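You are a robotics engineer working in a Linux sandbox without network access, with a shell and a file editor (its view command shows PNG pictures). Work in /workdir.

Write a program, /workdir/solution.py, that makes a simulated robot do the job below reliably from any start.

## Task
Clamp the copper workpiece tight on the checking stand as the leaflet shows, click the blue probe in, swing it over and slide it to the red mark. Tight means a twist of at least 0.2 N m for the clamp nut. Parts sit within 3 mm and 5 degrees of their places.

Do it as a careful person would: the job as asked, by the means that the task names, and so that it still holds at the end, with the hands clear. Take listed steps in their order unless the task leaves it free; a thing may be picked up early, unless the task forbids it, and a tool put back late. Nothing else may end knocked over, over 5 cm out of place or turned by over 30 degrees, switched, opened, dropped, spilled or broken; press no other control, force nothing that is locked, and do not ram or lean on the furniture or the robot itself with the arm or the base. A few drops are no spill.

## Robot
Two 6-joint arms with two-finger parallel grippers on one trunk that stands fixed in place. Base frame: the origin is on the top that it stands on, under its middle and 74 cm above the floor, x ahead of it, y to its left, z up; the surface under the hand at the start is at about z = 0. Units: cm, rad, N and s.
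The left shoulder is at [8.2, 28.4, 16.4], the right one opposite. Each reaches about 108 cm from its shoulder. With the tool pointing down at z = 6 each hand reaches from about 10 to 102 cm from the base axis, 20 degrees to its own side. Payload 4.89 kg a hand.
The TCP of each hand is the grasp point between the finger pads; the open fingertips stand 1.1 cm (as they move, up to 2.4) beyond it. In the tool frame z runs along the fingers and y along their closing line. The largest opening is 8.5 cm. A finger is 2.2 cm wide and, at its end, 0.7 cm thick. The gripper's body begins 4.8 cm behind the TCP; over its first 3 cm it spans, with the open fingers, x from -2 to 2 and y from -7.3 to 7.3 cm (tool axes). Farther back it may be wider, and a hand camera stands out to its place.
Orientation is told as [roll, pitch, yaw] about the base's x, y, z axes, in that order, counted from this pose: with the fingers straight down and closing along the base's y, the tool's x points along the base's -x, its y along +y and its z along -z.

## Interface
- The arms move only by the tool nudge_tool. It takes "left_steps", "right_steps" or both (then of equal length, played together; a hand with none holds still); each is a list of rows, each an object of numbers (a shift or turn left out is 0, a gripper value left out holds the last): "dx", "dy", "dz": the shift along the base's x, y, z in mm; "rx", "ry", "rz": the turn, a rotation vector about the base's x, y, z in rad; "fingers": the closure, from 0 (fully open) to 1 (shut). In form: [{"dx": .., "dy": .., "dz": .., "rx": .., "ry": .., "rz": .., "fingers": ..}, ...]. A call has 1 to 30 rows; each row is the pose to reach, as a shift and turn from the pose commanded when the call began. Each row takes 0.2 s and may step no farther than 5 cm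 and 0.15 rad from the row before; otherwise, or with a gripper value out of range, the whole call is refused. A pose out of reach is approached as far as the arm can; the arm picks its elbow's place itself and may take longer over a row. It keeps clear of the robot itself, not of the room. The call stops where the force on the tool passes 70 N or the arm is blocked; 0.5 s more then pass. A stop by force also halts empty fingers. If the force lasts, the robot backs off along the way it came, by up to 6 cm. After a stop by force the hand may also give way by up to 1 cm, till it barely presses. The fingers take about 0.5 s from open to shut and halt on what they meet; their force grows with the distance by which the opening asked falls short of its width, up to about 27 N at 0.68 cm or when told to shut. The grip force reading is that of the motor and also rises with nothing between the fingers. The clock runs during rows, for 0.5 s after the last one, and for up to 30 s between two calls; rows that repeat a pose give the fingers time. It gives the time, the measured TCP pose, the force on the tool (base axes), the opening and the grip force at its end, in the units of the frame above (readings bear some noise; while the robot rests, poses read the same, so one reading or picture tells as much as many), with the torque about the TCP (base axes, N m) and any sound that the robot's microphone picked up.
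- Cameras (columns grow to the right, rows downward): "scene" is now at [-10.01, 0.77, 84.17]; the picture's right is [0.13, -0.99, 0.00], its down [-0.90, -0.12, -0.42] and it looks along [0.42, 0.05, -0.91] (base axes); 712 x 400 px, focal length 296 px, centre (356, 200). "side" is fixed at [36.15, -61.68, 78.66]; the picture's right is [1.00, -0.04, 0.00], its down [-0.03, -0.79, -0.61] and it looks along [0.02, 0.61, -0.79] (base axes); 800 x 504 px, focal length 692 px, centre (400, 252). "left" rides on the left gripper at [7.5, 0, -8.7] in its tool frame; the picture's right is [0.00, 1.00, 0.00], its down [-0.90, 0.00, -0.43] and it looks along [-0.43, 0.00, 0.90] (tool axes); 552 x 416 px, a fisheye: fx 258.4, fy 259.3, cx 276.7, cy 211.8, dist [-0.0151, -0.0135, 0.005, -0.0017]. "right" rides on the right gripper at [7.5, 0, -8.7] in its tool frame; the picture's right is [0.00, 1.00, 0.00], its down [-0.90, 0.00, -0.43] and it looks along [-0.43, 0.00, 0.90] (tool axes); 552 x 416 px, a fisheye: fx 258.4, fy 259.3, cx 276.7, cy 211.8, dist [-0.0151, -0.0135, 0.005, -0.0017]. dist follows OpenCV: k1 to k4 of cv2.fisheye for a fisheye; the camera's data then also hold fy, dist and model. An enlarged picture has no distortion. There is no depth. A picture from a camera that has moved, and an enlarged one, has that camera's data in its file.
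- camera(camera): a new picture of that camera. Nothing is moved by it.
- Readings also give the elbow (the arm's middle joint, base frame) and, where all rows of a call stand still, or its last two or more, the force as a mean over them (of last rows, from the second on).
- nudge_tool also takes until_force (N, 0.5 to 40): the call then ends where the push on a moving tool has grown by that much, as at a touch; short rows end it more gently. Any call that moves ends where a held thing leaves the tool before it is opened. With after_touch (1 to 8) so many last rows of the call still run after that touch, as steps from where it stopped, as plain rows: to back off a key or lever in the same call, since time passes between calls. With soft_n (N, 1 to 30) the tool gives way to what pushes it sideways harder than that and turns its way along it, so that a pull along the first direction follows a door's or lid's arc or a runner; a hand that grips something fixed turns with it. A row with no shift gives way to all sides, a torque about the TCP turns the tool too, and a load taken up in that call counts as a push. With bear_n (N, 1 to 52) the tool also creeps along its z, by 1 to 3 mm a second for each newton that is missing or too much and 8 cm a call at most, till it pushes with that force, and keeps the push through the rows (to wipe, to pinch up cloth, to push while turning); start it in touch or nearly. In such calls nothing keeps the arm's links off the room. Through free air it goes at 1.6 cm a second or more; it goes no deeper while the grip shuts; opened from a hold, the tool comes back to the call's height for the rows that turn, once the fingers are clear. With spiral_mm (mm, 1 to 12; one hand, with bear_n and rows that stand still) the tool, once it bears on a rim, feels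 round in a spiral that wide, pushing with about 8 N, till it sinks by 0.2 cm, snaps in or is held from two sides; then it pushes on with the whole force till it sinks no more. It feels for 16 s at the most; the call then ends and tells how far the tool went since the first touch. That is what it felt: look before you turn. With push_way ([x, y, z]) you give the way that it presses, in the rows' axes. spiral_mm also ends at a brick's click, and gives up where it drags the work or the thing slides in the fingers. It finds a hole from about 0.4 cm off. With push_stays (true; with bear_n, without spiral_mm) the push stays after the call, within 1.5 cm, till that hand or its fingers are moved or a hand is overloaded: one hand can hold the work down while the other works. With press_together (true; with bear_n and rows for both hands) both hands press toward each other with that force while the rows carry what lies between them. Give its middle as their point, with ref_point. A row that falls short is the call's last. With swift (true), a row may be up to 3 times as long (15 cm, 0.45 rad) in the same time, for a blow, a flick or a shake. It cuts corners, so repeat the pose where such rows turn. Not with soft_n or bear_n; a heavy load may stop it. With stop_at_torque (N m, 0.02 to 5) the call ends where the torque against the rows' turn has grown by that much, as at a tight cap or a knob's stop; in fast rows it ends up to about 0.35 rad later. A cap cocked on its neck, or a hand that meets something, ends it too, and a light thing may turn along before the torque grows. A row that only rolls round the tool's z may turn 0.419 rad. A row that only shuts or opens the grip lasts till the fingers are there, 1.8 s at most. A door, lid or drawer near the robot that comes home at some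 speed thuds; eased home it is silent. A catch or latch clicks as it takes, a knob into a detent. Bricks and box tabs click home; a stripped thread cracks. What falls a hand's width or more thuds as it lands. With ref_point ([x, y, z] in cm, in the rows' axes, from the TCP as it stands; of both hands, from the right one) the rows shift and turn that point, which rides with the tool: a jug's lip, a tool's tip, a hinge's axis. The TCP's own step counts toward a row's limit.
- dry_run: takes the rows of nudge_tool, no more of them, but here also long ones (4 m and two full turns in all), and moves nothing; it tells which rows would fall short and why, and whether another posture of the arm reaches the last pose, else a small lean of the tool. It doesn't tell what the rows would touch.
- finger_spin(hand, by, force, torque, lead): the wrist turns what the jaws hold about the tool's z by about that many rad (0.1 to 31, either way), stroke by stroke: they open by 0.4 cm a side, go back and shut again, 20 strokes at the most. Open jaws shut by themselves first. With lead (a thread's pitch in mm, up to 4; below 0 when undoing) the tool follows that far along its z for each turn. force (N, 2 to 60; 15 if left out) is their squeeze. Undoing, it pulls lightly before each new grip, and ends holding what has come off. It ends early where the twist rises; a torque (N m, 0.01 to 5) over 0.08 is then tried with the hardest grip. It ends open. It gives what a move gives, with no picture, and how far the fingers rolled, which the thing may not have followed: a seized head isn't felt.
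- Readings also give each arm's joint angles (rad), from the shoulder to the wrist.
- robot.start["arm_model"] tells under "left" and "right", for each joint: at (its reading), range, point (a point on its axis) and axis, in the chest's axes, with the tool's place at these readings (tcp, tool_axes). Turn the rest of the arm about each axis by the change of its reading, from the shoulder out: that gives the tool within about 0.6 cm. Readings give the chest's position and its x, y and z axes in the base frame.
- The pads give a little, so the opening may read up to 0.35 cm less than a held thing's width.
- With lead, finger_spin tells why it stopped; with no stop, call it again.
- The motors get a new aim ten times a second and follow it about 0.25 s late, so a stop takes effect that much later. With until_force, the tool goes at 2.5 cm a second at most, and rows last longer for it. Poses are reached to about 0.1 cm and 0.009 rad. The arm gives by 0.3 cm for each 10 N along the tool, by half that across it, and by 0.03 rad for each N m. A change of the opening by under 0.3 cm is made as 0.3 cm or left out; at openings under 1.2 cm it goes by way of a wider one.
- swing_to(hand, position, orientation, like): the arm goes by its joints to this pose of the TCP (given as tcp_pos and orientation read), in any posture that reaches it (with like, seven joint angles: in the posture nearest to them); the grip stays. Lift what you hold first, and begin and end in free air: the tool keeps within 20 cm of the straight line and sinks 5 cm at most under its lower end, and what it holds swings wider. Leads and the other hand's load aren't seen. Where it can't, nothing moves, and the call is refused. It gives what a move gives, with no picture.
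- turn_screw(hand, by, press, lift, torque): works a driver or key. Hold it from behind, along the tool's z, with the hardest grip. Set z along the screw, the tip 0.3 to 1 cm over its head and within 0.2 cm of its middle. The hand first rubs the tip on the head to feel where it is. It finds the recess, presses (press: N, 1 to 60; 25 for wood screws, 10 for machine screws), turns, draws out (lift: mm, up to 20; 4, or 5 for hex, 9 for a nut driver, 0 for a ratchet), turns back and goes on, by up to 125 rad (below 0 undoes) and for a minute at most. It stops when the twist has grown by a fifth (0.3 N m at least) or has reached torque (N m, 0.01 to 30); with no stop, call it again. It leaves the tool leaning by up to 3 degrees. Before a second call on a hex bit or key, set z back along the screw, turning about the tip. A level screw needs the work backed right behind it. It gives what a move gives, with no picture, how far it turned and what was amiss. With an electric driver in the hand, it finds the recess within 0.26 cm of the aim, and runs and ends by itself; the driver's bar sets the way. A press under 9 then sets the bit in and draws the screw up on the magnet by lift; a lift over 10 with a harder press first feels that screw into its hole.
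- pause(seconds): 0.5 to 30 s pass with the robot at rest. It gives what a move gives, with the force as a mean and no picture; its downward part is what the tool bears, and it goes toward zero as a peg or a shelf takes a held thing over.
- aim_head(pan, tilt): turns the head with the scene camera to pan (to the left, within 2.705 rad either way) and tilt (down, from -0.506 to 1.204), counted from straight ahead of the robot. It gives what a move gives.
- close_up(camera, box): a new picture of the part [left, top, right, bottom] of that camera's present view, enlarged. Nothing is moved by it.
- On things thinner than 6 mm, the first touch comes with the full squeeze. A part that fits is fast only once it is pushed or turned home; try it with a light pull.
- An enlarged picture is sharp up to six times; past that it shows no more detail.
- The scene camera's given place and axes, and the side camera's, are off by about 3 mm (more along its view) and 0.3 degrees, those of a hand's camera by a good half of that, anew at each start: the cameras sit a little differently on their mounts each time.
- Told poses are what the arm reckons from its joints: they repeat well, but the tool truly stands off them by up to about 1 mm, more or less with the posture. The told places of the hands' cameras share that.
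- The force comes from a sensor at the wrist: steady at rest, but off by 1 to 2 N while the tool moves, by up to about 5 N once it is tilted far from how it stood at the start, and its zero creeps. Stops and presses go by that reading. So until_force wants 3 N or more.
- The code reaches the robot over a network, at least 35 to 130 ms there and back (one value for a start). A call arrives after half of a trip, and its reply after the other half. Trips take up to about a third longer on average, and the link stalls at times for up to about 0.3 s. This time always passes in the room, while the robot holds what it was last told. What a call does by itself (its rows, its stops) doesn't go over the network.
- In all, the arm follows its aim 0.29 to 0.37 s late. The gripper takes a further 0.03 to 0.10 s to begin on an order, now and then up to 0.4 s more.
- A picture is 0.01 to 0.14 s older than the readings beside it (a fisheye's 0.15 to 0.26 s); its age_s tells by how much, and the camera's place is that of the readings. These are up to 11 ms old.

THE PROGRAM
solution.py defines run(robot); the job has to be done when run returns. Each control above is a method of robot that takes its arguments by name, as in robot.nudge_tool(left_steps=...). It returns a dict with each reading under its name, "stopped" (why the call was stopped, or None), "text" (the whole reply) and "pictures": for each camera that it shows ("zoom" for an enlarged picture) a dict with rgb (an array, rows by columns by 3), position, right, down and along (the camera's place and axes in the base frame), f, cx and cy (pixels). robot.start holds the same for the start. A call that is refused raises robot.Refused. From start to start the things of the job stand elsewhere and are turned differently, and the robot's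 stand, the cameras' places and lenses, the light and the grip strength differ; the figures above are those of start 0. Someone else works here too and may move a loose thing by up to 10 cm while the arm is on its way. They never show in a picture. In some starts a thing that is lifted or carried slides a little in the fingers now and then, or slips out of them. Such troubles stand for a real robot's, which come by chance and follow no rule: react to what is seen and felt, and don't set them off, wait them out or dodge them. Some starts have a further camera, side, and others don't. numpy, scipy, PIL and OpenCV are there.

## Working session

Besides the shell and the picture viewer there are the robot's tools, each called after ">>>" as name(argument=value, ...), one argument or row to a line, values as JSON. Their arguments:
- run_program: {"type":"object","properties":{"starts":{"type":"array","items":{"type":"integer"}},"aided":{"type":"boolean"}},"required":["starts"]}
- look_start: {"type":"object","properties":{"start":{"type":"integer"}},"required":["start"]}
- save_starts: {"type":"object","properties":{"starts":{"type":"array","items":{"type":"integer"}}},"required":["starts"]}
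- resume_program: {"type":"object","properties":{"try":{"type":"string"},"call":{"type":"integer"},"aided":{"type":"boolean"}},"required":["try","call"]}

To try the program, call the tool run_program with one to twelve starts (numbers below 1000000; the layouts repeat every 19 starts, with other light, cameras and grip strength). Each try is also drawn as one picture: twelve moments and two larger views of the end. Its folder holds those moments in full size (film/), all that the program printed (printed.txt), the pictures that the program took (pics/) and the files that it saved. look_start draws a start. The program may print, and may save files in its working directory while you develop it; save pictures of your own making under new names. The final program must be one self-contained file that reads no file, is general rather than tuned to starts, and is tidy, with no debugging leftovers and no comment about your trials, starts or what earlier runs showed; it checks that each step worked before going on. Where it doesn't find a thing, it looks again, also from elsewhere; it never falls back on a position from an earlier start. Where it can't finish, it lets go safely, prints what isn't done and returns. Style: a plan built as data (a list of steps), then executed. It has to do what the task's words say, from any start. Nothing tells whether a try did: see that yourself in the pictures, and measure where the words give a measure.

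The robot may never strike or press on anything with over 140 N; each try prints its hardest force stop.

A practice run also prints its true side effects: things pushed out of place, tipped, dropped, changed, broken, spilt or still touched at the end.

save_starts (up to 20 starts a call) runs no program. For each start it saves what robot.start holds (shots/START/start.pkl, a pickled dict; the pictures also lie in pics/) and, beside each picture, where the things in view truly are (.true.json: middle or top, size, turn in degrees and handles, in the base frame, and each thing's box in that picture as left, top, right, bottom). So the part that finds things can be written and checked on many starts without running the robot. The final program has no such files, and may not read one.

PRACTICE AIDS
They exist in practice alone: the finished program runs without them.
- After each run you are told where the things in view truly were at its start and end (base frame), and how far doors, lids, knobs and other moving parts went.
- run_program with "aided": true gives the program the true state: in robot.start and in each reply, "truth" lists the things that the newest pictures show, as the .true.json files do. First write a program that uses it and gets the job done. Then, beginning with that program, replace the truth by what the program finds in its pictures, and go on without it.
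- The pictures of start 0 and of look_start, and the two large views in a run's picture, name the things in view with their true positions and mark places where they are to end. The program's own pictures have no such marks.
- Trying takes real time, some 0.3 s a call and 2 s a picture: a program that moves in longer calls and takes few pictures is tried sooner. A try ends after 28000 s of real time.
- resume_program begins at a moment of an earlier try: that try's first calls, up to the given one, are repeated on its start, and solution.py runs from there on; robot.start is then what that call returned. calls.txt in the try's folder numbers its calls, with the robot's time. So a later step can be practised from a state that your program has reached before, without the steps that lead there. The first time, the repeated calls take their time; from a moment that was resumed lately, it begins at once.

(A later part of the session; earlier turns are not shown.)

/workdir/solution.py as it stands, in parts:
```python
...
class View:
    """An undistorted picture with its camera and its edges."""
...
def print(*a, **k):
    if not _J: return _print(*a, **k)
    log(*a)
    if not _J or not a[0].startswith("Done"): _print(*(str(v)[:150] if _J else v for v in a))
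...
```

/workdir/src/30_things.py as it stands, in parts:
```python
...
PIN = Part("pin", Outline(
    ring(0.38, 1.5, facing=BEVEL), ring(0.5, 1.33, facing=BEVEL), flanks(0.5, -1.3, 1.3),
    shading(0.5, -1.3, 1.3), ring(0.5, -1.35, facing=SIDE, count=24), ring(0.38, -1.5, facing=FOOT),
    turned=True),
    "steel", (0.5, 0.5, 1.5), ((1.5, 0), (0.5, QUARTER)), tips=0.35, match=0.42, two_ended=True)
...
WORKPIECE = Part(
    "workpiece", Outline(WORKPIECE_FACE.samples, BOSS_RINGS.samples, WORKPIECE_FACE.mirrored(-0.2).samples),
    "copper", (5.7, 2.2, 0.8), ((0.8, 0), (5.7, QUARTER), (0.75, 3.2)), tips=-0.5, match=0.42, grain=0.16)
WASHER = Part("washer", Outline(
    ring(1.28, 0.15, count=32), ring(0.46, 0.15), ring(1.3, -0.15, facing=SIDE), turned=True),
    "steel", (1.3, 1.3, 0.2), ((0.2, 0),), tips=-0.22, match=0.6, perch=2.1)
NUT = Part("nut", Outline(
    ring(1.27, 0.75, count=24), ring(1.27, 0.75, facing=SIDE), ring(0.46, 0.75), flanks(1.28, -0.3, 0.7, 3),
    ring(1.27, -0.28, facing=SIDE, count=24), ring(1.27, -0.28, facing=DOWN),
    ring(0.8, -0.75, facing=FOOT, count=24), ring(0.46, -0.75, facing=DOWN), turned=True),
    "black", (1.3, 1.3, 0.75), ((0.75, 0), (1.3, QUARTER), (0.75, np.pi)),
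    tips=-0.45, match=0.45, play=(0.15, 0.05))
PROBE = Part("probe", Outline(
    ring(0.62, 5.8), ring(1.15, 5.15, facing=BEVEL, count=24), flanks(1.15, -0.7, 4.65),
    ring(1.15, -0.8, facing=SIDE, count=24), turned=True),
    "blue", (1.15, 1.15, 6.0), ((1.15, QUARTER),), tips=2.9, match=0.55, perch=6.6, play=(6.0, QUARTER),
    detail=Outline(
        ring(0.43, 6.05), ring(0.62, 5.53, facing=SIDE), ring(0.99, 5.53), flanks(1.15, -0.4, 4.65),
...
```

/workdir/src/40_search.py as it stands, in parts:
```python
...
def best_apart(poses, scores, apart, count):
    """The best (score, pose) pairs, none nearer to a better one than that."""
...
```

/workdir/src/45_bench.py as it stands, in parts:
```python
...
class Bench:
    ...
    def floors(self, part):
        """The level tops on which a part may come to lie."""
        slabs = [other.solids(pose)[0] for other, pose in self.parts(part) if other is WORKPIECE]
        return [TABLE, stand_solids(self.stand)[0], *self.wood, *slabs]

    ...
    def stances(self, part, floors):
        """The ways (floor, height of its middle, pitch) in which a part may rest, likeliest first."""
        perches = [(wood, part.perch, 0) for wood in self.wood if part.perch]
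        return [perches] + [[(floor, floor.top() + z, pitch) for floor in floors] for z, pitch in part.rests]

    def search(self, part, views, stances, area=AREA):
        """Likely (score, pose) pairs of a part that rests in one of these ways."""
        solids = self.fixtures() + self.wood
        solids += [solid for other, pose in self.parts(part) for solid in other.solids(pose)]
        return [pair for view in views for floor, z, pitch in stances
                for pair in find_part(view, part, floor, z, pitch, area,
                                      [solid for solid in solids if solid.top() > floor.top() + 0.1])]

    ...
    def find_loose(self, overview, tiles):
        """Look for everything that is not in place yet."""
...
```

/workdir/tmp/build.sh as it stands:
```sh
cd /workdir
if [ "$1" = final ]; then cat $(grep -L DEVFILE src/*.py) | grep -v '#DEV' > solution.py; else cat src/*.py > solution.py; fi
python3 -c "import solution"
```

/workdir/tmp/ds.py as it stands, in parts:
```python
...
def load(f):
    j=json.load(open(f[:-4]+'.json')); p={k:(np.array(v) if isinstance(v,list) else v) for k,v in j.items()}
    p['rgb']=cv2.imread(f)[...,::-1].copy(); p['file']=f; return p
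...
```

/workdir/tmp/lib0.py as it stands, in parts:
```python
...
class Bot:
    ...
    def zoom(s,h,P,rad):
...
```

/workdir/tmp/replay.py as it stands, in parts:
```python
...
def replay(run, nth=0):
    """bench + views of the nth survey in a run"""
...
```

```bash
cd /workdir; for s in 57 59; do echo == $s; awk '/Done: put in the first pin/{f=1} f' runs/042_start$s/log.txt | cut -c1-250 | head -34; done
```

```text
== 57
[318 534] Done: put in the first pin.
[321 538] approach left [11.56 -0.45  2.59 -0.39  0.8 ] room 0.53 cost 1.05 try 0
[323 539] examine pin 0.35 [ 6.62  2.1   0.5  -0.74  1.57] [-3.5   1.95  0.   -0.35  0.  ] [([33.0, -10.3, 2.1], 82.0, 0), ([28.6, -10.2, 0.5], -160.0, 90)]
[327 550] no approach right [ 47.78 -28.62   2.53  -7.86   0.  ] tries 0 room 0.3
[328 551] no approach right [ 47.78 -28.62   2.53  -7.86   0.  ] tries 0 room 0.27
[328 551] no approach left [ 47.78 -28.62   2.53  -7.86   0.  ] tries 0 room 0.3
[329 553] no approach left [ 47.78 -28.62   2.53  -7.86   0.  ] tries 0 room 0.27
[333 558] approach right [ 46.88 -28.61   2.44  -0.01   0.  ] room 0.49 cost 13.56 try 0
[335 559] examine pin 0.2 [ 45.72 -27.29   0.5   -0.54   1.57] [-2.06  1.32  0.    1.04  0.  ] [([33.0, -10.3, 2.1], 82.0, 0), ([28.6, -10.2, 0.5], -160.0, 90)]
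[336 563] no approach right [ 28.15 -10.37   2.53  -7.21   0.  ] tries 0 room 0.02
[337 564] no approach right [ 28.15 -10.37   2.53  -7.21   0.  ] tries 0 room 0.23
[340 570] no approach left [ 28.15 -10.37   2.53  -7.21   0.  ] tries 0 room 0.02
[341 571] no approach left [ 28.15 -10.37   2.53  -7.21   0.  ] tries 0 room 0.23
[342 572] no approach right [ 28.15 -10.37   2.53  -7.21   0.  ] tries 0 room -0.58
[343 574] no approach right [ 28.15 -10.37   2.53  -7.21   0.  ] tries 0 room -0.37
[344 575] no approach left [ 28.15 -10.37   2.53  -7.21   0.  ] tries 0 room -0.58
[345 576] no approach left [ 28.15 -10.37   2.53  -7.21   0.  ] tries 0 room -0.37
[348 578] no approach right [ 16.62 -27.36   2.53  -5.94   0.  ] tries 2 room 0.51
[351 579] no approach right [ 16.62 -27.36   2.53  -5.94   0.  ] tries 2 room 0.48
[354 580] no approach left [ 16.62 -27.36   2.53  -5.94   0.  ] tries 2 room 0.51
[357 582] no approach left [ 16.62 -27.36   2.53  -5.94   0.  ] tries 2 room 0.48
[360 584] no approach right [ 16.62 -27.36   2.53  -5.94   0.  ] tries 2 room 0.59
[363 585] no approach right [ 16.62 -27.36   2.53  -5.94   0.  ] tries 2 room 0.58
[365 586] no approach left [ 16.62 -27.36   2.53  -5.94   0.  ] tries 1 room 0.59
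[367 588] no approach left [ 16.62 -27.36   2.53  -5.94   0.  ] tries 1 room 0.58
[371 594] approach right [46.37 -5.03 22.    0.    0.  ] room 11.0 cost 0.03 try 0
[373 596] look round [41.12 -5.03  0.  ] [(0.35, [37.9, 1.6, 3.5, 0.0, 0.0]), (0.35, [29.3, -9.7, 2.5, 1.8, 1.6])]
[380 614] approach left [37.86  1.62  6.28  0.    0.  ] room 1.93 cost 0.04 try 0
[382 615] examine pin 0.33 [36.67  2.1   3.5   0.    0.  ] [-1.19  0.48  0.    0.    0.  ] [([33.0, -10.3, 2.1], 82.0, 0), ([28.6, -10.2, 0.5], -160.0, 90)]
[386 627] no approach right [29.32 -9.72  3.73 -4.5   0.  ] tries 0 room -0.27
[387 628] no approach right [29.32 -9.72  3.73 -4.5   0.  ] tries 0 room -0.29
[387 628] no approach left [29.32 -9.72  3.73 -4.5   0.  ] tries 0 room -0.27
[388 630] no approach left [29.32 -9.72  3.73 -4.5   0.  ] tries 0 room -0.29
[389 631] no approach right [29.32 -9.72  3.73 -4.5   0.  ] tries 0 room -0.11
== 59
[288 473] Done: put in the first pin.
[296 488] approach left [37.04  1.07  6.28  0.    0.  ] room 1.9 cost 0.04 try 0
[298 489] examine pin 0.4 [36.62  2.11  3.5   0.    0.  ] [-0.42  1.04  0.    0.    0.  ] [([33.0, -10.3, 2.1], -97.0, 180), ([36.4, -14.7, 0.5], -87.0, 90)]
[298 489] no approach left [27.02  6.73  2.53 -6.4   0.  ] tries 0 room 0.3
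[299 494] no approach left [27.02  6.73  2.53 -6.4   0.  ] tries 0 room 0.27
[302 500] no approach right [27.02  6.73  2.53 -6.4   0.  ] tries 0 room 0.3
[303 501] no approach right [27.02  6.73  2.53 -6.4   0.  ] tries 0 room 0.27
[308 509] approach left [26.92  5.83  2.44 -1.69  0.  ] room 0.49 cost 13.47 try 0
[310 510] examine pin 0.24 [29.39  8.7   2.1   1.37  1.57] [2.37 1.97 1.6  1.48 0.  ] [([33.0, -10.3, 2.1], -97.0, 180), ([36.4, -14.7, 0.5], -87.0, 90)]
[314 519] approach left [43.51  1.1   6.28 -0.6   0.  ] room 1.9 cost 0.1 try 0
[316 520] examine pin 0.23 [43.43  3.76  2.5  -0.01  1.57] [-0.08  2.65 -1.   -0.01  1.57] [([33.0, -10.3, 2.1], -97.0, 180), ([36.4, -14.7, 0.5], -87.0, 90)]
[316 520] no approach left [23.23  9.22  2.53 -5.88  0.  ] tries 0 room 0.3
[317 526] no approach left [23.23  9.22  2.53 -5.88  0.  ] tries 0 room 0.27
[321 533] no approach right [23.23  9.22  2.53 -5.88  0.  ] tries 0 room 0.3
[322 534] no approach right [23.23  9.22  2.53 -5.88  0.  ] tries 0 room 0.27
[323 536] no approach left [23.23  9.22  2.53 -5.88  0.  ] tries 0 room -0.05
[328 543] approach left [22.88 10.05  2.44 -1.17  0.  ] room 0.27 cost 15.8 try 0
[330 544] examine pin 0.2 [24.14 11.    0.5   1.15  1.57] [0.9  1.78 0.   0.74 0.  ] [([33.0, -10.3, 2.1], -97.0, 180), ([36.4, -14.7, 0.5], -87.0, 90)]
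[337 560] approach right [46.49 -5.05 22.    0.    0.  ] room 9.92 cost 0.03 try 0
[339 562] look round [41.24 -5.05  0.  ] [(0.36, [44.8, 2.1, 3.5, 0.0, 0.0])]
[346 580] approach left [44.77  2.14  6.28  0.    0.  ] room 2.08 cost 0.03 try 0
[348 581] examine pin 0.44 [43.83  2.25  3.5   0.    0.  ] [-0.94  0.1   0.    0.    0.  ] [([33.0, -10.3, 2.1], -97.0, 180), ([36.4, -14.7, 0.5], -87.0, 90)]
[355 589] examine pin 0.5 [43.71  2.24  3.5   0.    0.  ] [-0.13 -0.    0.    0.    0.  ] [([33.0, -10.3, 2.1], -97.0, 180), ([36.4, -14.7, 0.5], -87.0, 90)]
[363 606] gripped [43.72  2.19  6.22  0.   -0.  ] [ 0.01 -0.05 -0.06  0.   -0.  ] 0.0 [-0.4  0.   0.8] [24.0, 0.0]
[365 608] Setback while trying to put in the second pin: the fingers did not get round the pin.
[382 622] survey workpiece [(0.75, [18.5, 14.2, 0.8, -0.4, 0.0]), (0.31, [21.3, 12.9, 0.8, 2.7, 0.0])] probe [(0.83, [27.0, -23.1, 6.6, 0.0, 0.0])] nut [(0.89, [48.1, 20.3, 0.8, 0.0, 0.0])] washer [(0.9, [44.5, 10.4, 2.1, 0.0, 0.0])] pin [(0.33, [45.
[388 661] approach left [48.96  2.24 22.    0.    0.  ] room 7.55 cost 0.03 try 0
[390 662] look round [43.71  2.24  0.  ] [(0.33, [45.4, -21.3, 0.5, -1.7, 1.6]), (0.32, [49.9, 18.8, 0.5, 1.1, 1.6]), (0.31, [36.3, -14.4, 1.5, 0.0, 0.0]), (0.31, [43.8, -20.0, 1.5, 0.0, 0.0]), (0.3, [41.3, -15.3, 0.5, -0.2, 1.6])]
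[393 674] no approach right [ 45.36 -21.34   2.53  -8.03   0.  ] tries 0 room 0.3
[394 676] no approach right [ 45.36 -21.34   2.53  -8.03   0.  ] tries 0 room 0.27
[395 677] no approach left [ 45.36 -21.34   2.53  -8.03   0.  ] tries 0 room 0.3
[396 678] no approach left [ 45.36 -21.34   2.53  -8.03   0.  ] tries 0 room 0.27
[400 684] approach right [ 45.95 -21.45   2.44  -0.18   0.  ] room 0.37 cost 17.76 try 0
[402 686] examine pin 0.0 None None [([33.0, -10.3, 2.1], -97.0, 180), ([36.4, -14.7, 0.5], -87.0, 90)]
```

```bash
cd /workdir; awk '/DROP workpiece/{f=1} f' runs/042_start62/log.txt | cut -c1-230 | head -40; echo; awk '/DROP probe/{f=1} f' runs/042_start60/log.txt | cut -c1-200 | head -40;  grep -B8 "does not go in" runs/042_start60/log.txt | cut -c1-200
```

```text
[410 704] =========== DROP workpiece [23.85  2.16  8.89 -1.72 -0.01] 6 10
[414 709] Setback while trying to lay the workpiece on the pins: dropped for a test.
[422 720] seated workpiece 0.06 [ 0.01 -0.06 -0.24 -0.01  0.  ]
[426 725] seated workpiece 0.1 [-0.   -0.03 -0.36 -0.02  0.  ]
[430 731] seated workpiece 0.12 [-0.01 -0.04 -0.1   0.03  0.  ]
[439 747] seated workpiece 0.05 [-0.03 -0.06 -0.23 -0.02  0.  ]
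[443 752] seated workpiece 0.11 [-0.01 -0.04 -0.4  -0.01  0.  ]
[447 758] seated workpiece 0.12 [-0.02 -0.06 -0.15  0.02  0.  ]
[461 769] survey workpiece [(0.6, [17.4, 1.9, 0.8, 4.7, 0.0]), (0.35, [17.5, -1.2, 0.8, 1.6, 0.0])] probe [(0.86, [22.0, -18.1, 6.6, 0.0, 0.0])] nut [(0.9, [47.0, 17.8, 0.8, 0.0, 0.0])] washer [(1.03, [39.4, 15.4, 2.1, 0.0, 0.0])]
[467 788] approach left [29.09  2.15 22.    0.    0.  ] room 13.11 cost 0.06 try 0
[469 790] look round [23.84  2.15  0.  ] [(0.91, [17.3, 1.9, 0.8, 1.6, 3.2]), (0.43, [19.6, 2.1, 5.7, -0.0, 1.6]), (0.38, [17.3, -1.1, 0.8, -1.6, 3.2]), (0.38, [19.6, 0.5, 5.7, -0.0, 1.6]), (0.37, [19.6, 3.8, 5.7, -0.0, 1.6])]
[473 801] approach left [17.32  2.77  2.55 -1.57 -0.4 ] room 0.71 cost 0.78 try 0
[475 802] examine workpiece 0.64 [17.35  1.94  0.75  1.57  3.2 ] [ 0.03 -0.01  0.    0.    0.  ] [([17.4, 1.9, 0.8], -90.0, 176)]
[483 822] gripped [17.4   2.81  2.52 -1.58 -0.4 ] [ 0.05  0.05 -0.03 -0.    0.  ] 4.41 [-1.  -0.8 -0.1] [30.5, 0.1]
[486 825] hold workpiece [ 0.12 -0.   -1.97  3.14  2.8 ] sunk 0.79 [ 0.04 -0.01 -0.11  0.    0.  ] askew 0.77 [ 0.09 -0.02 -0.19  0.    0.01] False
[486 825] no approach left [18.   -8.83 -0.82 -7.85  2.81] tries 0 room -3.89
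[486 825] no approach left [ 32.   -16.83  -0.82  -7.85   2.81] tries 0 room -3.89
[486 825] no approach left [30.   13.17 -0.82 -7.85  2.81] tries 0 room -3.89
[486 825] no approach left [18.    9.17 -0.82 -7.85  2.81] tries 0 room -3.89
[486 825] no approach left [18.   -9.92  6.83 -7.85  1.24] tries 0 room -1.67
[486 825] no approach left [ 32.   -17.92   6.83  -7.85   1.24] tries 0 room -1.44
[490 837] approach left [30.   12.08  6.83 -1.57  1.24] room 0.63 cost 0.8 try 0
[492 838] hold workpiece [ 0.16 -0.   -2.08  3.14  2.81] sunk 0.77 [-0.02 -0.03 -0.06  0.    0.  ] askew 0.73 [-0.05 -0.03 -0.02  0.    0.  ] False
[498 848] touch [ 0.05  0.05 -0.06  0.    0.  ] [ 0.3 -0.1  0.8] True
[499 851] press [ 0.07  0.04 -0.06  0.    0.  ] [0.5 0.2 5.3] False
[500 852] set down [30.03 14.09  5.7   1.57  1.57] [ 1.4  2.2 -6.5]
[505 859] approach left [30.03 15.42  6.95 -1.57 -0.4 ] room 4.02 cost 0.2 try 0
[507 860] examine workpiece 0.69 [28.3  14.6   5.7   3.    1.57] [-1.74  0.51  0.    1.42  0.  ] [([30.1, 13.9, 5.7], -174.0, 90)]
[510 871] approach left [26.98 14.79  6.95 -0.14 -0.4 ] room 4.15 cost 0.13 try 0
[512 872] examine workpiece 0.74 [30.02 13.04  5.7   4.46  1.57] [ 1.72 -1.56  0.    1.46  0.  ] [([30.1, 13.9, 5.7], -174.0, 90)]
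[516 880] approach left [29.56 11.27  6.61 -1.82  1.  ] room 3.87 cost 0.17 try 0
[518 881] examine workpiece 0.81 [28.27 13.79  5.7   3.09  1.57] [-1.75  0.75  0.   -1.37  0.  ] [([30.1, 13.9, 5.7], -174.0, 90)]
[522 892] approach left [26.95 13.86  6.95 -0.05 -0.4 ] room 3.68 cost 0.14 try 0
[524 893] examine workpiece 0.0 None None [([30.1, 13.9, 5.7], -174.0, 90)]
[538 904] survey workpiece [] probe [(0.85, [22.0, -18.1, 6.6, 0.0, 0.0])] nut [(0.89, [47.0, 17.8, 0.8, 0.0, 0.0])] washer [(1.04, [39.4, 15.4, 2.1, 0.0, 0.0])]
[544 921] approach left [33.52 13.79 22.    0.    0.  ] room 16.84 cost 0.02 try 0
[546 922] look round [28.27 13.79  0.  ] []
[554 929] look round [28.27 13.79  0.  ] []
[558 934] approach left [17.52 13.79 22.    0.    0.  ] room 11.43 cost 0.05 try 0
[560 935] look round [12.27 13.79  0.  ] []

[788 1450] =========== DROP probe [ 27.03 -22.95  23.01   0.    -0.  ] 4 12
[789 1451] HEARD nudge_tool ['heard: thud']
[792 1454] Setback while trying to put the probe in its socket: dropped for a test.
[808 1466] survey probe [(0.57, [27.5, -22.6, 6.6, 0.0, 0.0])]
[814 1478] approach right [ 32.28 -22.95  22.     0.     0.  ] room 9.74 cost 0.0 try 0
[816 1480] look round [ 27.03 -22.95   0.  ] [(0.57, [27.5, -22.6, 6.6, 0.0, 0.0])]
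[820 1484] approach right [ 27.49 -22.61  11.89   0.     0.  ] room 5.26 cost 0.01 try 0
[822 1485] examine probe 0.72 [ 27.39 -22.44   6.6    0.     0.  ] [-0.11  0.16  0.    0.    0.  ] [([27.1, -22.8, 6.6], -90.0, 4)]
[830 1500] gripped [ 27.42 -22.51  11.96   0.     0.  ] [ 0.03 -0.07  0.07  0.    0.  ] 2.35 [ 0.  -2.1  1.5] [0.0, 26.7]
[831 1502] STOP nudge_tool stopped in row 9 (right hand): the held thing left the tool; the commanded pose is now the measured one
[833 1504] Setback while trying to put the probe in its socket: the probe has slipped in the fingers.
[850 1517] survey probe [(0.59, [27.1, -22.4, 6.6, 0.0, 0.0])]
[856 1529] approach right [ 32.61 -22.47  22.     0.     0.  ] room 10.09 cost 0.0 try 0
[858 1530] look round [ 27.36 -22.47   0.  ] [(0.59, [27.1, -22.4, 6.6, 0.0, 0.0])]
[862 1534] approach right [ 27.13 -22.44  11.89   0.     0.  ] room 5.26 cost 0.01 try 0
[864 1536] examine probe 0.68 [ 27.02 -22.28   6.6    0.     0.  ] [-0.11  0.16  0.    0.    0.  ] [([27.0, -22.7, 6.6], -101.0, 4)]
[872 1550] gripped [ 27.02 -22.33  11.9   -0.    -0.  ] [ 0.   -0.05  0.01 -0.   -0.  ] 2.35 [ 0.2 -3.8  0.8] [0.0, 26.9]
[875 1554] hold probe [-0.01  0.   -5.3   0.    0.  ] sunk 0.55 [-0.03  0.1   0.04  0.   -0.01] askew 0.52 [-0.02  0.1   0.05  0.   -0.01] False
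[878 1560] approach right [ 39.79 -16.62  15.06   0.     0.  ] room 3.96 cost 0.01 try 0
[880 1561] hold probe [-0.04  0.   -5.26  0.   -0.  ] sunk 0.47 [ 0.05 -0.06 -0.01  0.   -0.  ] askew 0.5 [-0.03  0.1   0.06  0.   -0.  ] False
[882 1566] swing arm 0.91 [-0.04  0.05  0.    1.4   0.  ] 79.99
[882 1566] slide 0.74 [0.02 0.   0.   0.   0.  ]
[889 1581] touch [ 0.01 -0.04  0.12  0.    0.01] [-0.3  0.7  0.8] True
[890 1584] press [ 0.02 -0.01  0.1   0.    0.01] [-1.5 -0.1  5.8] False
[893 1588] HEARD nudge_tool ['heard: snap']
[893 1588] click [-0.08  0.03 -0.03 -0.01  0.  ] [-4.7 -1.  22. ]
[900 1595] seated probe 0.95 [ 0.1   0.07 -0.16  0.    0.  ]
[900 1595] Done: put the probe in its socket.
[900 1595] Done: see that the probe has clicked in.
[905 1601] swing arm 0.85 [-0.07  0.03  0.    1.39  0.  ] 79.9
[914 1624] swung [-0.01  0.57 -0.01 -0.06 -0.  ] [-0.4 -3.5  0.7] True
[919 1628] swing arm 0.81 [-0.06  0.09  0.   -0.    0.  ] -0.09
[919 1628] Done: swing the probe over.
[924 1636] swing arm 0.73 [-0.03  0.04  0.    0.    0.  ] 0.03
[924 1636] mark 9.97 7.23
[932 1652] slid [-0.56 -0.01  0.   -0.    0.  ] [3.5 0.3 0.4]
[935 1656] swing arm 0.75 [-0.05  0.06  0.    0.    0.  ] 0.08
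[935 1656] mark 10.04 9.91
[941 1667] slid [-0.51 -0.01 -0.02 -0.    0.01] [2.8 0.4 0.8]
[944 1671] swing arm 0.75 [-0.04  0.05  0.    0.    0.  ] 0.07
[242 441] gripped [ 20.46 -13.49   4.3    0.     0.01] [-0.01 -0.    0.02  0.    0.01] 1.0 [-0.4 -0.3  1. ] [0.0, 27.0]
[245 444] hold pin [ 0.02  0.   -2.8   0.   -0.01] sunk 0.62 [0.03 0.06 0.08 0.   0.  ] askew 0.6 [ 0.1   0.06 -0.02  0.    0.01] False
[249 454] approach right [ 33.06 -10.27   4.82   2.     0.  ] room 0.44 cost 2.12 try 0
[251 455] hold pin [ 0.05  0.   -2.72  0.   -0.  ] sunk 0.76 [-0.02 -0.05  0.01  0.    0.  ] askew 0.75 [-0.01 -0.05 -0.    0.    0.01] False
[257 465] touch [-0.06 -0.1   1.84  0.   -0.  ] [-0.5 -1.7 -2.2] True
[258 467] press [-0.11 -0.03  1.33  0.   -0.  ] [-2.   1.4  5.3] False
[259 469] press [-0.08 -0.04  1.31  0.   -0.  ] [-2.  -1.2  8.2] False
[260 486] spiral [-0.12  0.18  0.59  0.02 -0.  ] [-3.3 -2.4  5.2] None
[261 487] Setback while trying to put in the first pin: the pin does not go in.
```

```bash
cd /workdir; cat tmp/replay.py; cat > tmp/t_diff.py <<'EOF'
import sys,time; sys.path[:0]=['.','tmp']
from ds import *
from solution import *
ims=[]
for run in ('042_start59','042_start57'):
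    P=[f for f in sorted(glob.glob('runs/%s/pics/*zoom.png'%run)) if json.load(open(f[:-4]+'.json'))['position'][2]>70]
    S=[P[i:i+7] for i in range(1,len(P),7)]
    print(run,[s[0][-14:] for s in S])
    a,b=[View(load(s[3])) for s in (S[0],S[2])]
    print(a.rgb.shape,a.eye-b.eye,(a.axes-b.axes).max())
    d=cv2.GaussianBlur(b.rgb-a.rgb,(0,0),1.5)
    ims+=[b.picture['rgb'][...,::-1].copy(),np.clip(128+4*d,0,255).astype(np.uint8)[...,::-1].copy()]
h=min(i.shape[0] for i in ims); w=min(i.shape[1] for i in ims)
cv2.imwrite('tmp/m.png',np.vstack([np.hstack([i[:h,:w] for i in ims[k:k+2]]) for k in (0,2)]))
EOF
OMP_NUM_THREADS=1 timeout 550 python tmp/t_diff.py
```

```text
import sys,time; sys.path[:0]=['.','tmp']
from ds import *
from solution import *
import re
def replay(run, nth=0):
    """bench + views of the nth survey in a run"""
    F=[f for f in sorted(glob.glob('runs/%s/pics/*zoom.png'%run)) if json.load(open(f[:-4]+'.json'))['position'][2]>70]
    txt=open('runs/%s/log.txt'%run).read()
    st=np.array(re.search(r'bearings \[(.*?)\]',txt)[1].split(),float)
    ov=View(load(F[0]))
    def sighting(m): ov.correct(m); return [(ov,STAND,st)]
    mount=fit(sighting,np.zeros(6),[.3,.3,.5]+[.005]*3,(.35,.2,.15)); ov.correct(mount)
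    B=Bench(); B.find_fixtures(ov); B.stand=st; B.swing=B.find_swing_arm(ov)[1][3]-B.stand[3]
    V=[View(load(f),mount) for f in F[1+7*nth:8+7*nth]]
    return B,V
042_start59 ['s/067_zoom.png', 's/155_zoom.png', 's/241_zoom.png', 's/420_zoom.png']
(400, 712, 3) [0. 0. 0.] 0.0
042_start57 ['s/068_zoom.png', 's/119_zoom.png', 's/178_zoom.png']
(400, 712, 3) [0. 0. 0.] 0.0
```

View /workdir/tmp/m.png

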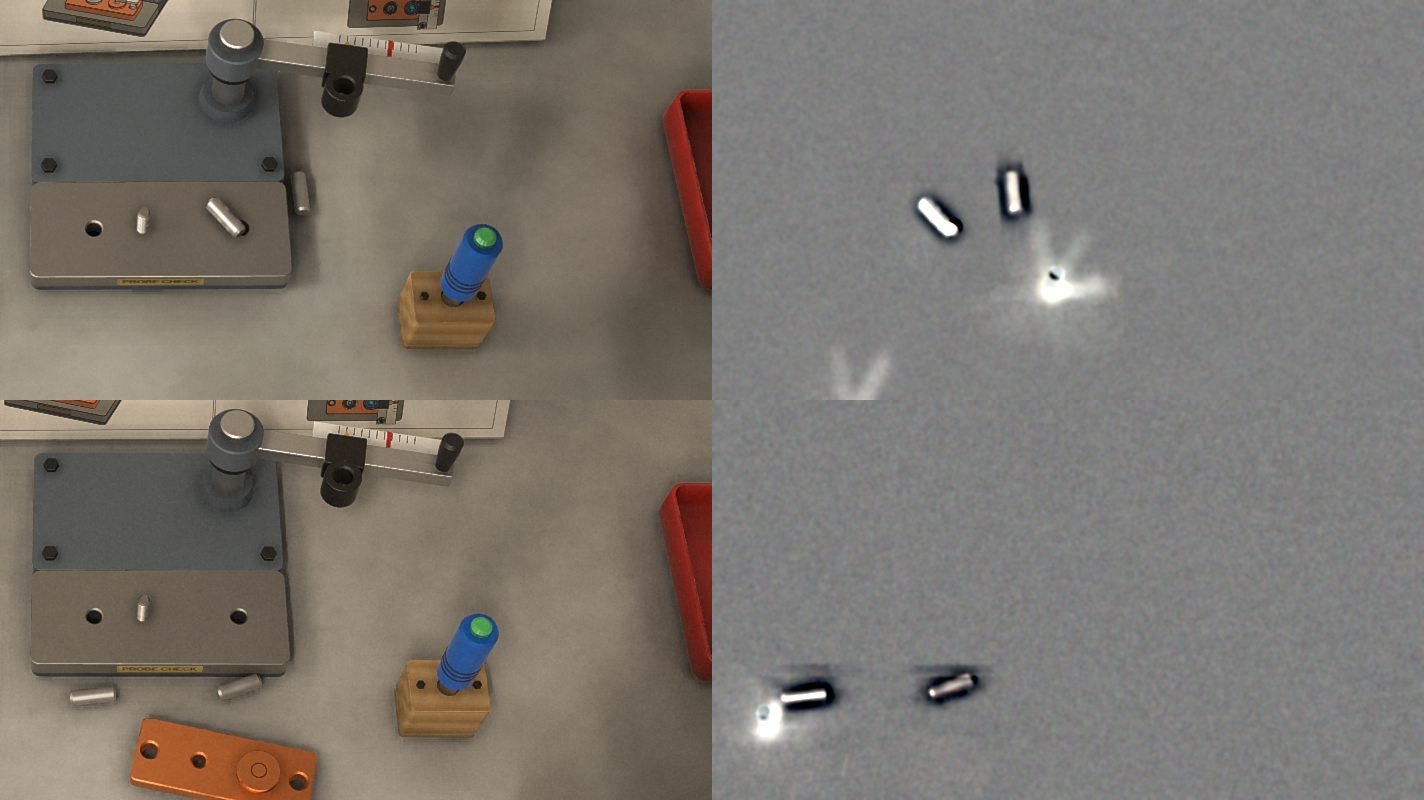

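```bash
cd /workdir; sh tmp/build.sh; cat > tmp/t_diff.py <<'EOF'
import sys,time; sys.path[:0]=['.','tmp']
from replay import *
for run,nth in [a.split(':') for a in sys.argv[1:]]:
    B,V0=replay(run,0); B.wanted=[WORKPIECE,PROBE,NUT,WASHER]; B.find_loose(V0[0],V0[1:]); B.wanted+=[PIN,PIN]
    for k in nth.split(','):
        _,V=replay(run,int(k))
        D=[View({**v.picture,'rgb':128+v.rgb-v0.rgb},v.mount) for v,v0 in zip(V[1:],V0[1:])]
        t0=time.time()
        found=B.search(PIN,D,sum(B.stances(PIN,B.floors(PIN)),[]))
        ranked=best_apart(np.array([p for _,p in found]),np.array([s for s,_ in found]),1.5,5) if found else []
        print(run,k,'%.1fs'%(time.time()-t0),[(round(float(s),2),p[[0,1,2,3]].round(2).tolist()) for s,p in ranked],flush=True)
EOF
(OMP_NUM_THREADS=1 timeout 550 python tmp/t_diff.py 042_start59:1,2,3 042_start57:1,2 042_start60:1,2 > tmp/a.txt 2>&1 & OMP_NUM_THREADS=1 timeout 550 python tmp/t_diff.py 042_start62:1,2 041_start57:1,2 041_start59:1,2 041_start60:1,2 > tmp/b.txt 2>&1; wait); cat tmp/a.txt tmp/b.txt; for r in 042_start59 042_start57 042_start60 042_start62 041_start59 041_start60; do echo $r; grep -o "\[[0-9., -]*, [02]\.5\], [-0-9.]*, [89][0-9])" runs/$r/log.txt | sort -u | tr '\n' ' '; echo; done
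```

```text
042_start59 1 16.5s [(0.66, [20.21, -3.33, 1.5, 0.0]), (0.48, [33.59, -9.5, 2.5, 0.69]), (0.26, [20.72, -5.28, 0.5, -1.56]), (0.23, [31.54, -9.98, 3.5, 0.0]), (0.23, [15.64, -32.72, 0.5, -1.29])]
042_start59 2 15.1s [(0.67, [20.21, -3.34, 1.5, 0.0]), (0.57, [29.36, -16.83, 1.5, 0.0]), (0.49, [36.42, -14.83, 0.5, 0.03]), (0.46, [33.56, -9.49, 2.5, 0.67]), (0.27, [29.73, -18.98, 0.5, 1.28])]
042_start59 3 16.8s [(0.67, [20.21, -3.34, 1.5, 0.0]), (0.58, [29.36, -16.83, 1.5, 0.0]), (0.49, [32.25, -10.26, 3.5, 0.0]), (0.48, [36.42, -14.83, 0.5, 0.02]), (0.31, [34.75, -13.71, 2.5, -0.11])]
042_start57 1 17.2s [(0.7, [25.62, 1.82, 1.5, 0.0]), (0.47, [27.36, -0.72, 0.5, 1.71]), (0.23, [26.0, 0.18, 1.5, 0.0]), (0.22, [14.49, 29.68, 0.5, 0.11]), (0.17, [22.81, -3.59, 1.7, -0.31])]
042_start57 2 18.5s [(0.71, [25.62, 1.82, 1.5, 0.0]), (0.5, [15.81, -13.57, 1.5, 0.0]), (0.48, [28.13, -0.63, 0.5, -1.42]), (0.4, [28.54, -10.28, 0.5, -1.19]), (0.36, [26.53, -0.69, 0.5, -1.65])]
042_start60 1 13.5s [(0.68, [35.68, 9.43, 1.5, 0.0]), (0.51, [31.71, 11.01, 0.5, 0.28]), (0.31, [30.35, 9.87, 2.1, 0.09]), (0.28, [2.72, 27.6, 0.5, 0.28]), (0.25, [16.02, 28.71, 0.5, -1.8])]
042_start60 2 12.8s [(0.67, [35.68, 9.43, 1.5, 0.0]), (0.51, [33.0, -11.75, 2.5, 1.47]), (0.26, [36.92, 6.98, 0.5, -1.56]), (0.18, [15.74, 32.39, 0.5, 1.3]), (0.18, [31.62, -10.01, 3.5, 0.0])]
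042_start62 1 17.0s [(0.65, [35.88, 34.16, 1.5, 0.0]), (0.25, [15.8, -28.53, 0.5, -1.31]), (0.24, [30.68, 9.94, 0.5, 1.79]), (0.21, [30.42, 8.28, 2.5, -0.42]), (0.21, [16.27, -32.62, 0.5, 0.73])]
042_start62 2 16.7s [(0.68, [27.73, 26.73, 1.5, 0.0]), (0.66, [35.88, 34.17, 1.5, 0.0]), (0.5, [28.93, -5.38, 2.5, -0.04]), (0.34, [26.65, -5.17, 3.5, 0.0]), (0.26, [30.41, 8.29, 2.5, -0.4])]
041_start57 1 17.7s [(0.72, [25.61, 1.83, 1.5, 0.0]), (0.5, [27.73, -3.54, 0.5, 1.2]), (0.24, [16.51, 32.64, 0.5, -0.71]), (0.22, [15.44, 31.24, 0.5, 1.54]), (0.21, [25.69, -4.43, 1.7, -1.18])]
041_start57 2 21.6s [(0.72, [25.61, 1.83, 1.5, 0.0]), (0.56, [15.78, -13.56, 1.5, 0.0]), (0.5, [27.73, -3.55, 0.5, 1.22]), (0.37, [31.4, -10.02, 3.5, 0.0]), (0.29, [21.73, -7.22, 2.7, 0.0])]
041_start59 1 15.9s [(0.67, [20.25, -3.3, 1.5, 0.0]), (0.55, [34.06, -9.8, 2.5, 0.47]), (0.24, [15.7, -32.87, 0.5, -1.26]), (0.24, [15.39, 31.37, 0.5, -1.69]), (0.22, [22.86, -4.91, 0.5, -0.5])]
041_start59 2 16.6s [(0.66, [20.25, -3.31, 1.5, 0.0]), (0.55, [29.39, -16.82, 1.5, 0.0]), (0.43, [30.62, -12.26, 2.5, 0.63]), (0.42, [33.92, -9.95, 2.5, 0.48]), (0.31, [31.56, -9.98, 3.5, 0.0])]
041_start60 1 26.3s [(0.65, [35.67, 9.43, 1.5, 0.0]), (0.54, [20.65, -13.67, 1.5, 0.0]), (0.44, [41.02, -16.55, 0.5, -0.07]), (0.37, [27.15, 28.27, 0.5, -1.61]), (0.35, [34.05, -11.5, 2.5, -0.1])]
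041_start60 2 12.2s [(0.64, [35.67, 9.44, 1.5, 0.0]), (0.49, [32.38, -10.21, 3.5, 0.0]), (0.29, [16.15, -28.82, 0.5, -1.34]), (0.25, [36.79, 6.95, 0.5, -1.38]), (0.24, [15.74, -31.59, 0.5, -1.48])]
042_start59
[33.6, -9.3, 2.5], -50.0, 90) [33.6, -9.3, 2.5], -51.0, 90) [36.4, -14.7, 0.5], -87.0, 90) 
042_start57
[17.9, 6.2, 0.5], 128.0, 90) [27.9, -0.6, 0.5], -173.0, 90) [28.6, -10.2, 0.5], -160.0, 90) 
042_start60
[20.1, -9.6, 0.5], -44.0, 90) [31.7, 11.2, 0.5], -75.0, 90) [32.4, -12.5, 2.5], -2.0, 90) [32.8, -12.5, 2.5], -2.0, 90) [32.9, -11.7, 2.5], -7.0, 90) 
042_start62
[29.0, -5.3, 2.5], -90.0, 89) 
041_start59
[30.6, -12.1, 2.5], 126.0, 90) [33.9, -9.8, 2.5], -59.0, 89) [34.0, -9.7, 2.5], -60.0, 90) 
041_start60
[33.3, 0.0, 2.5], 132.0, 90) 
```

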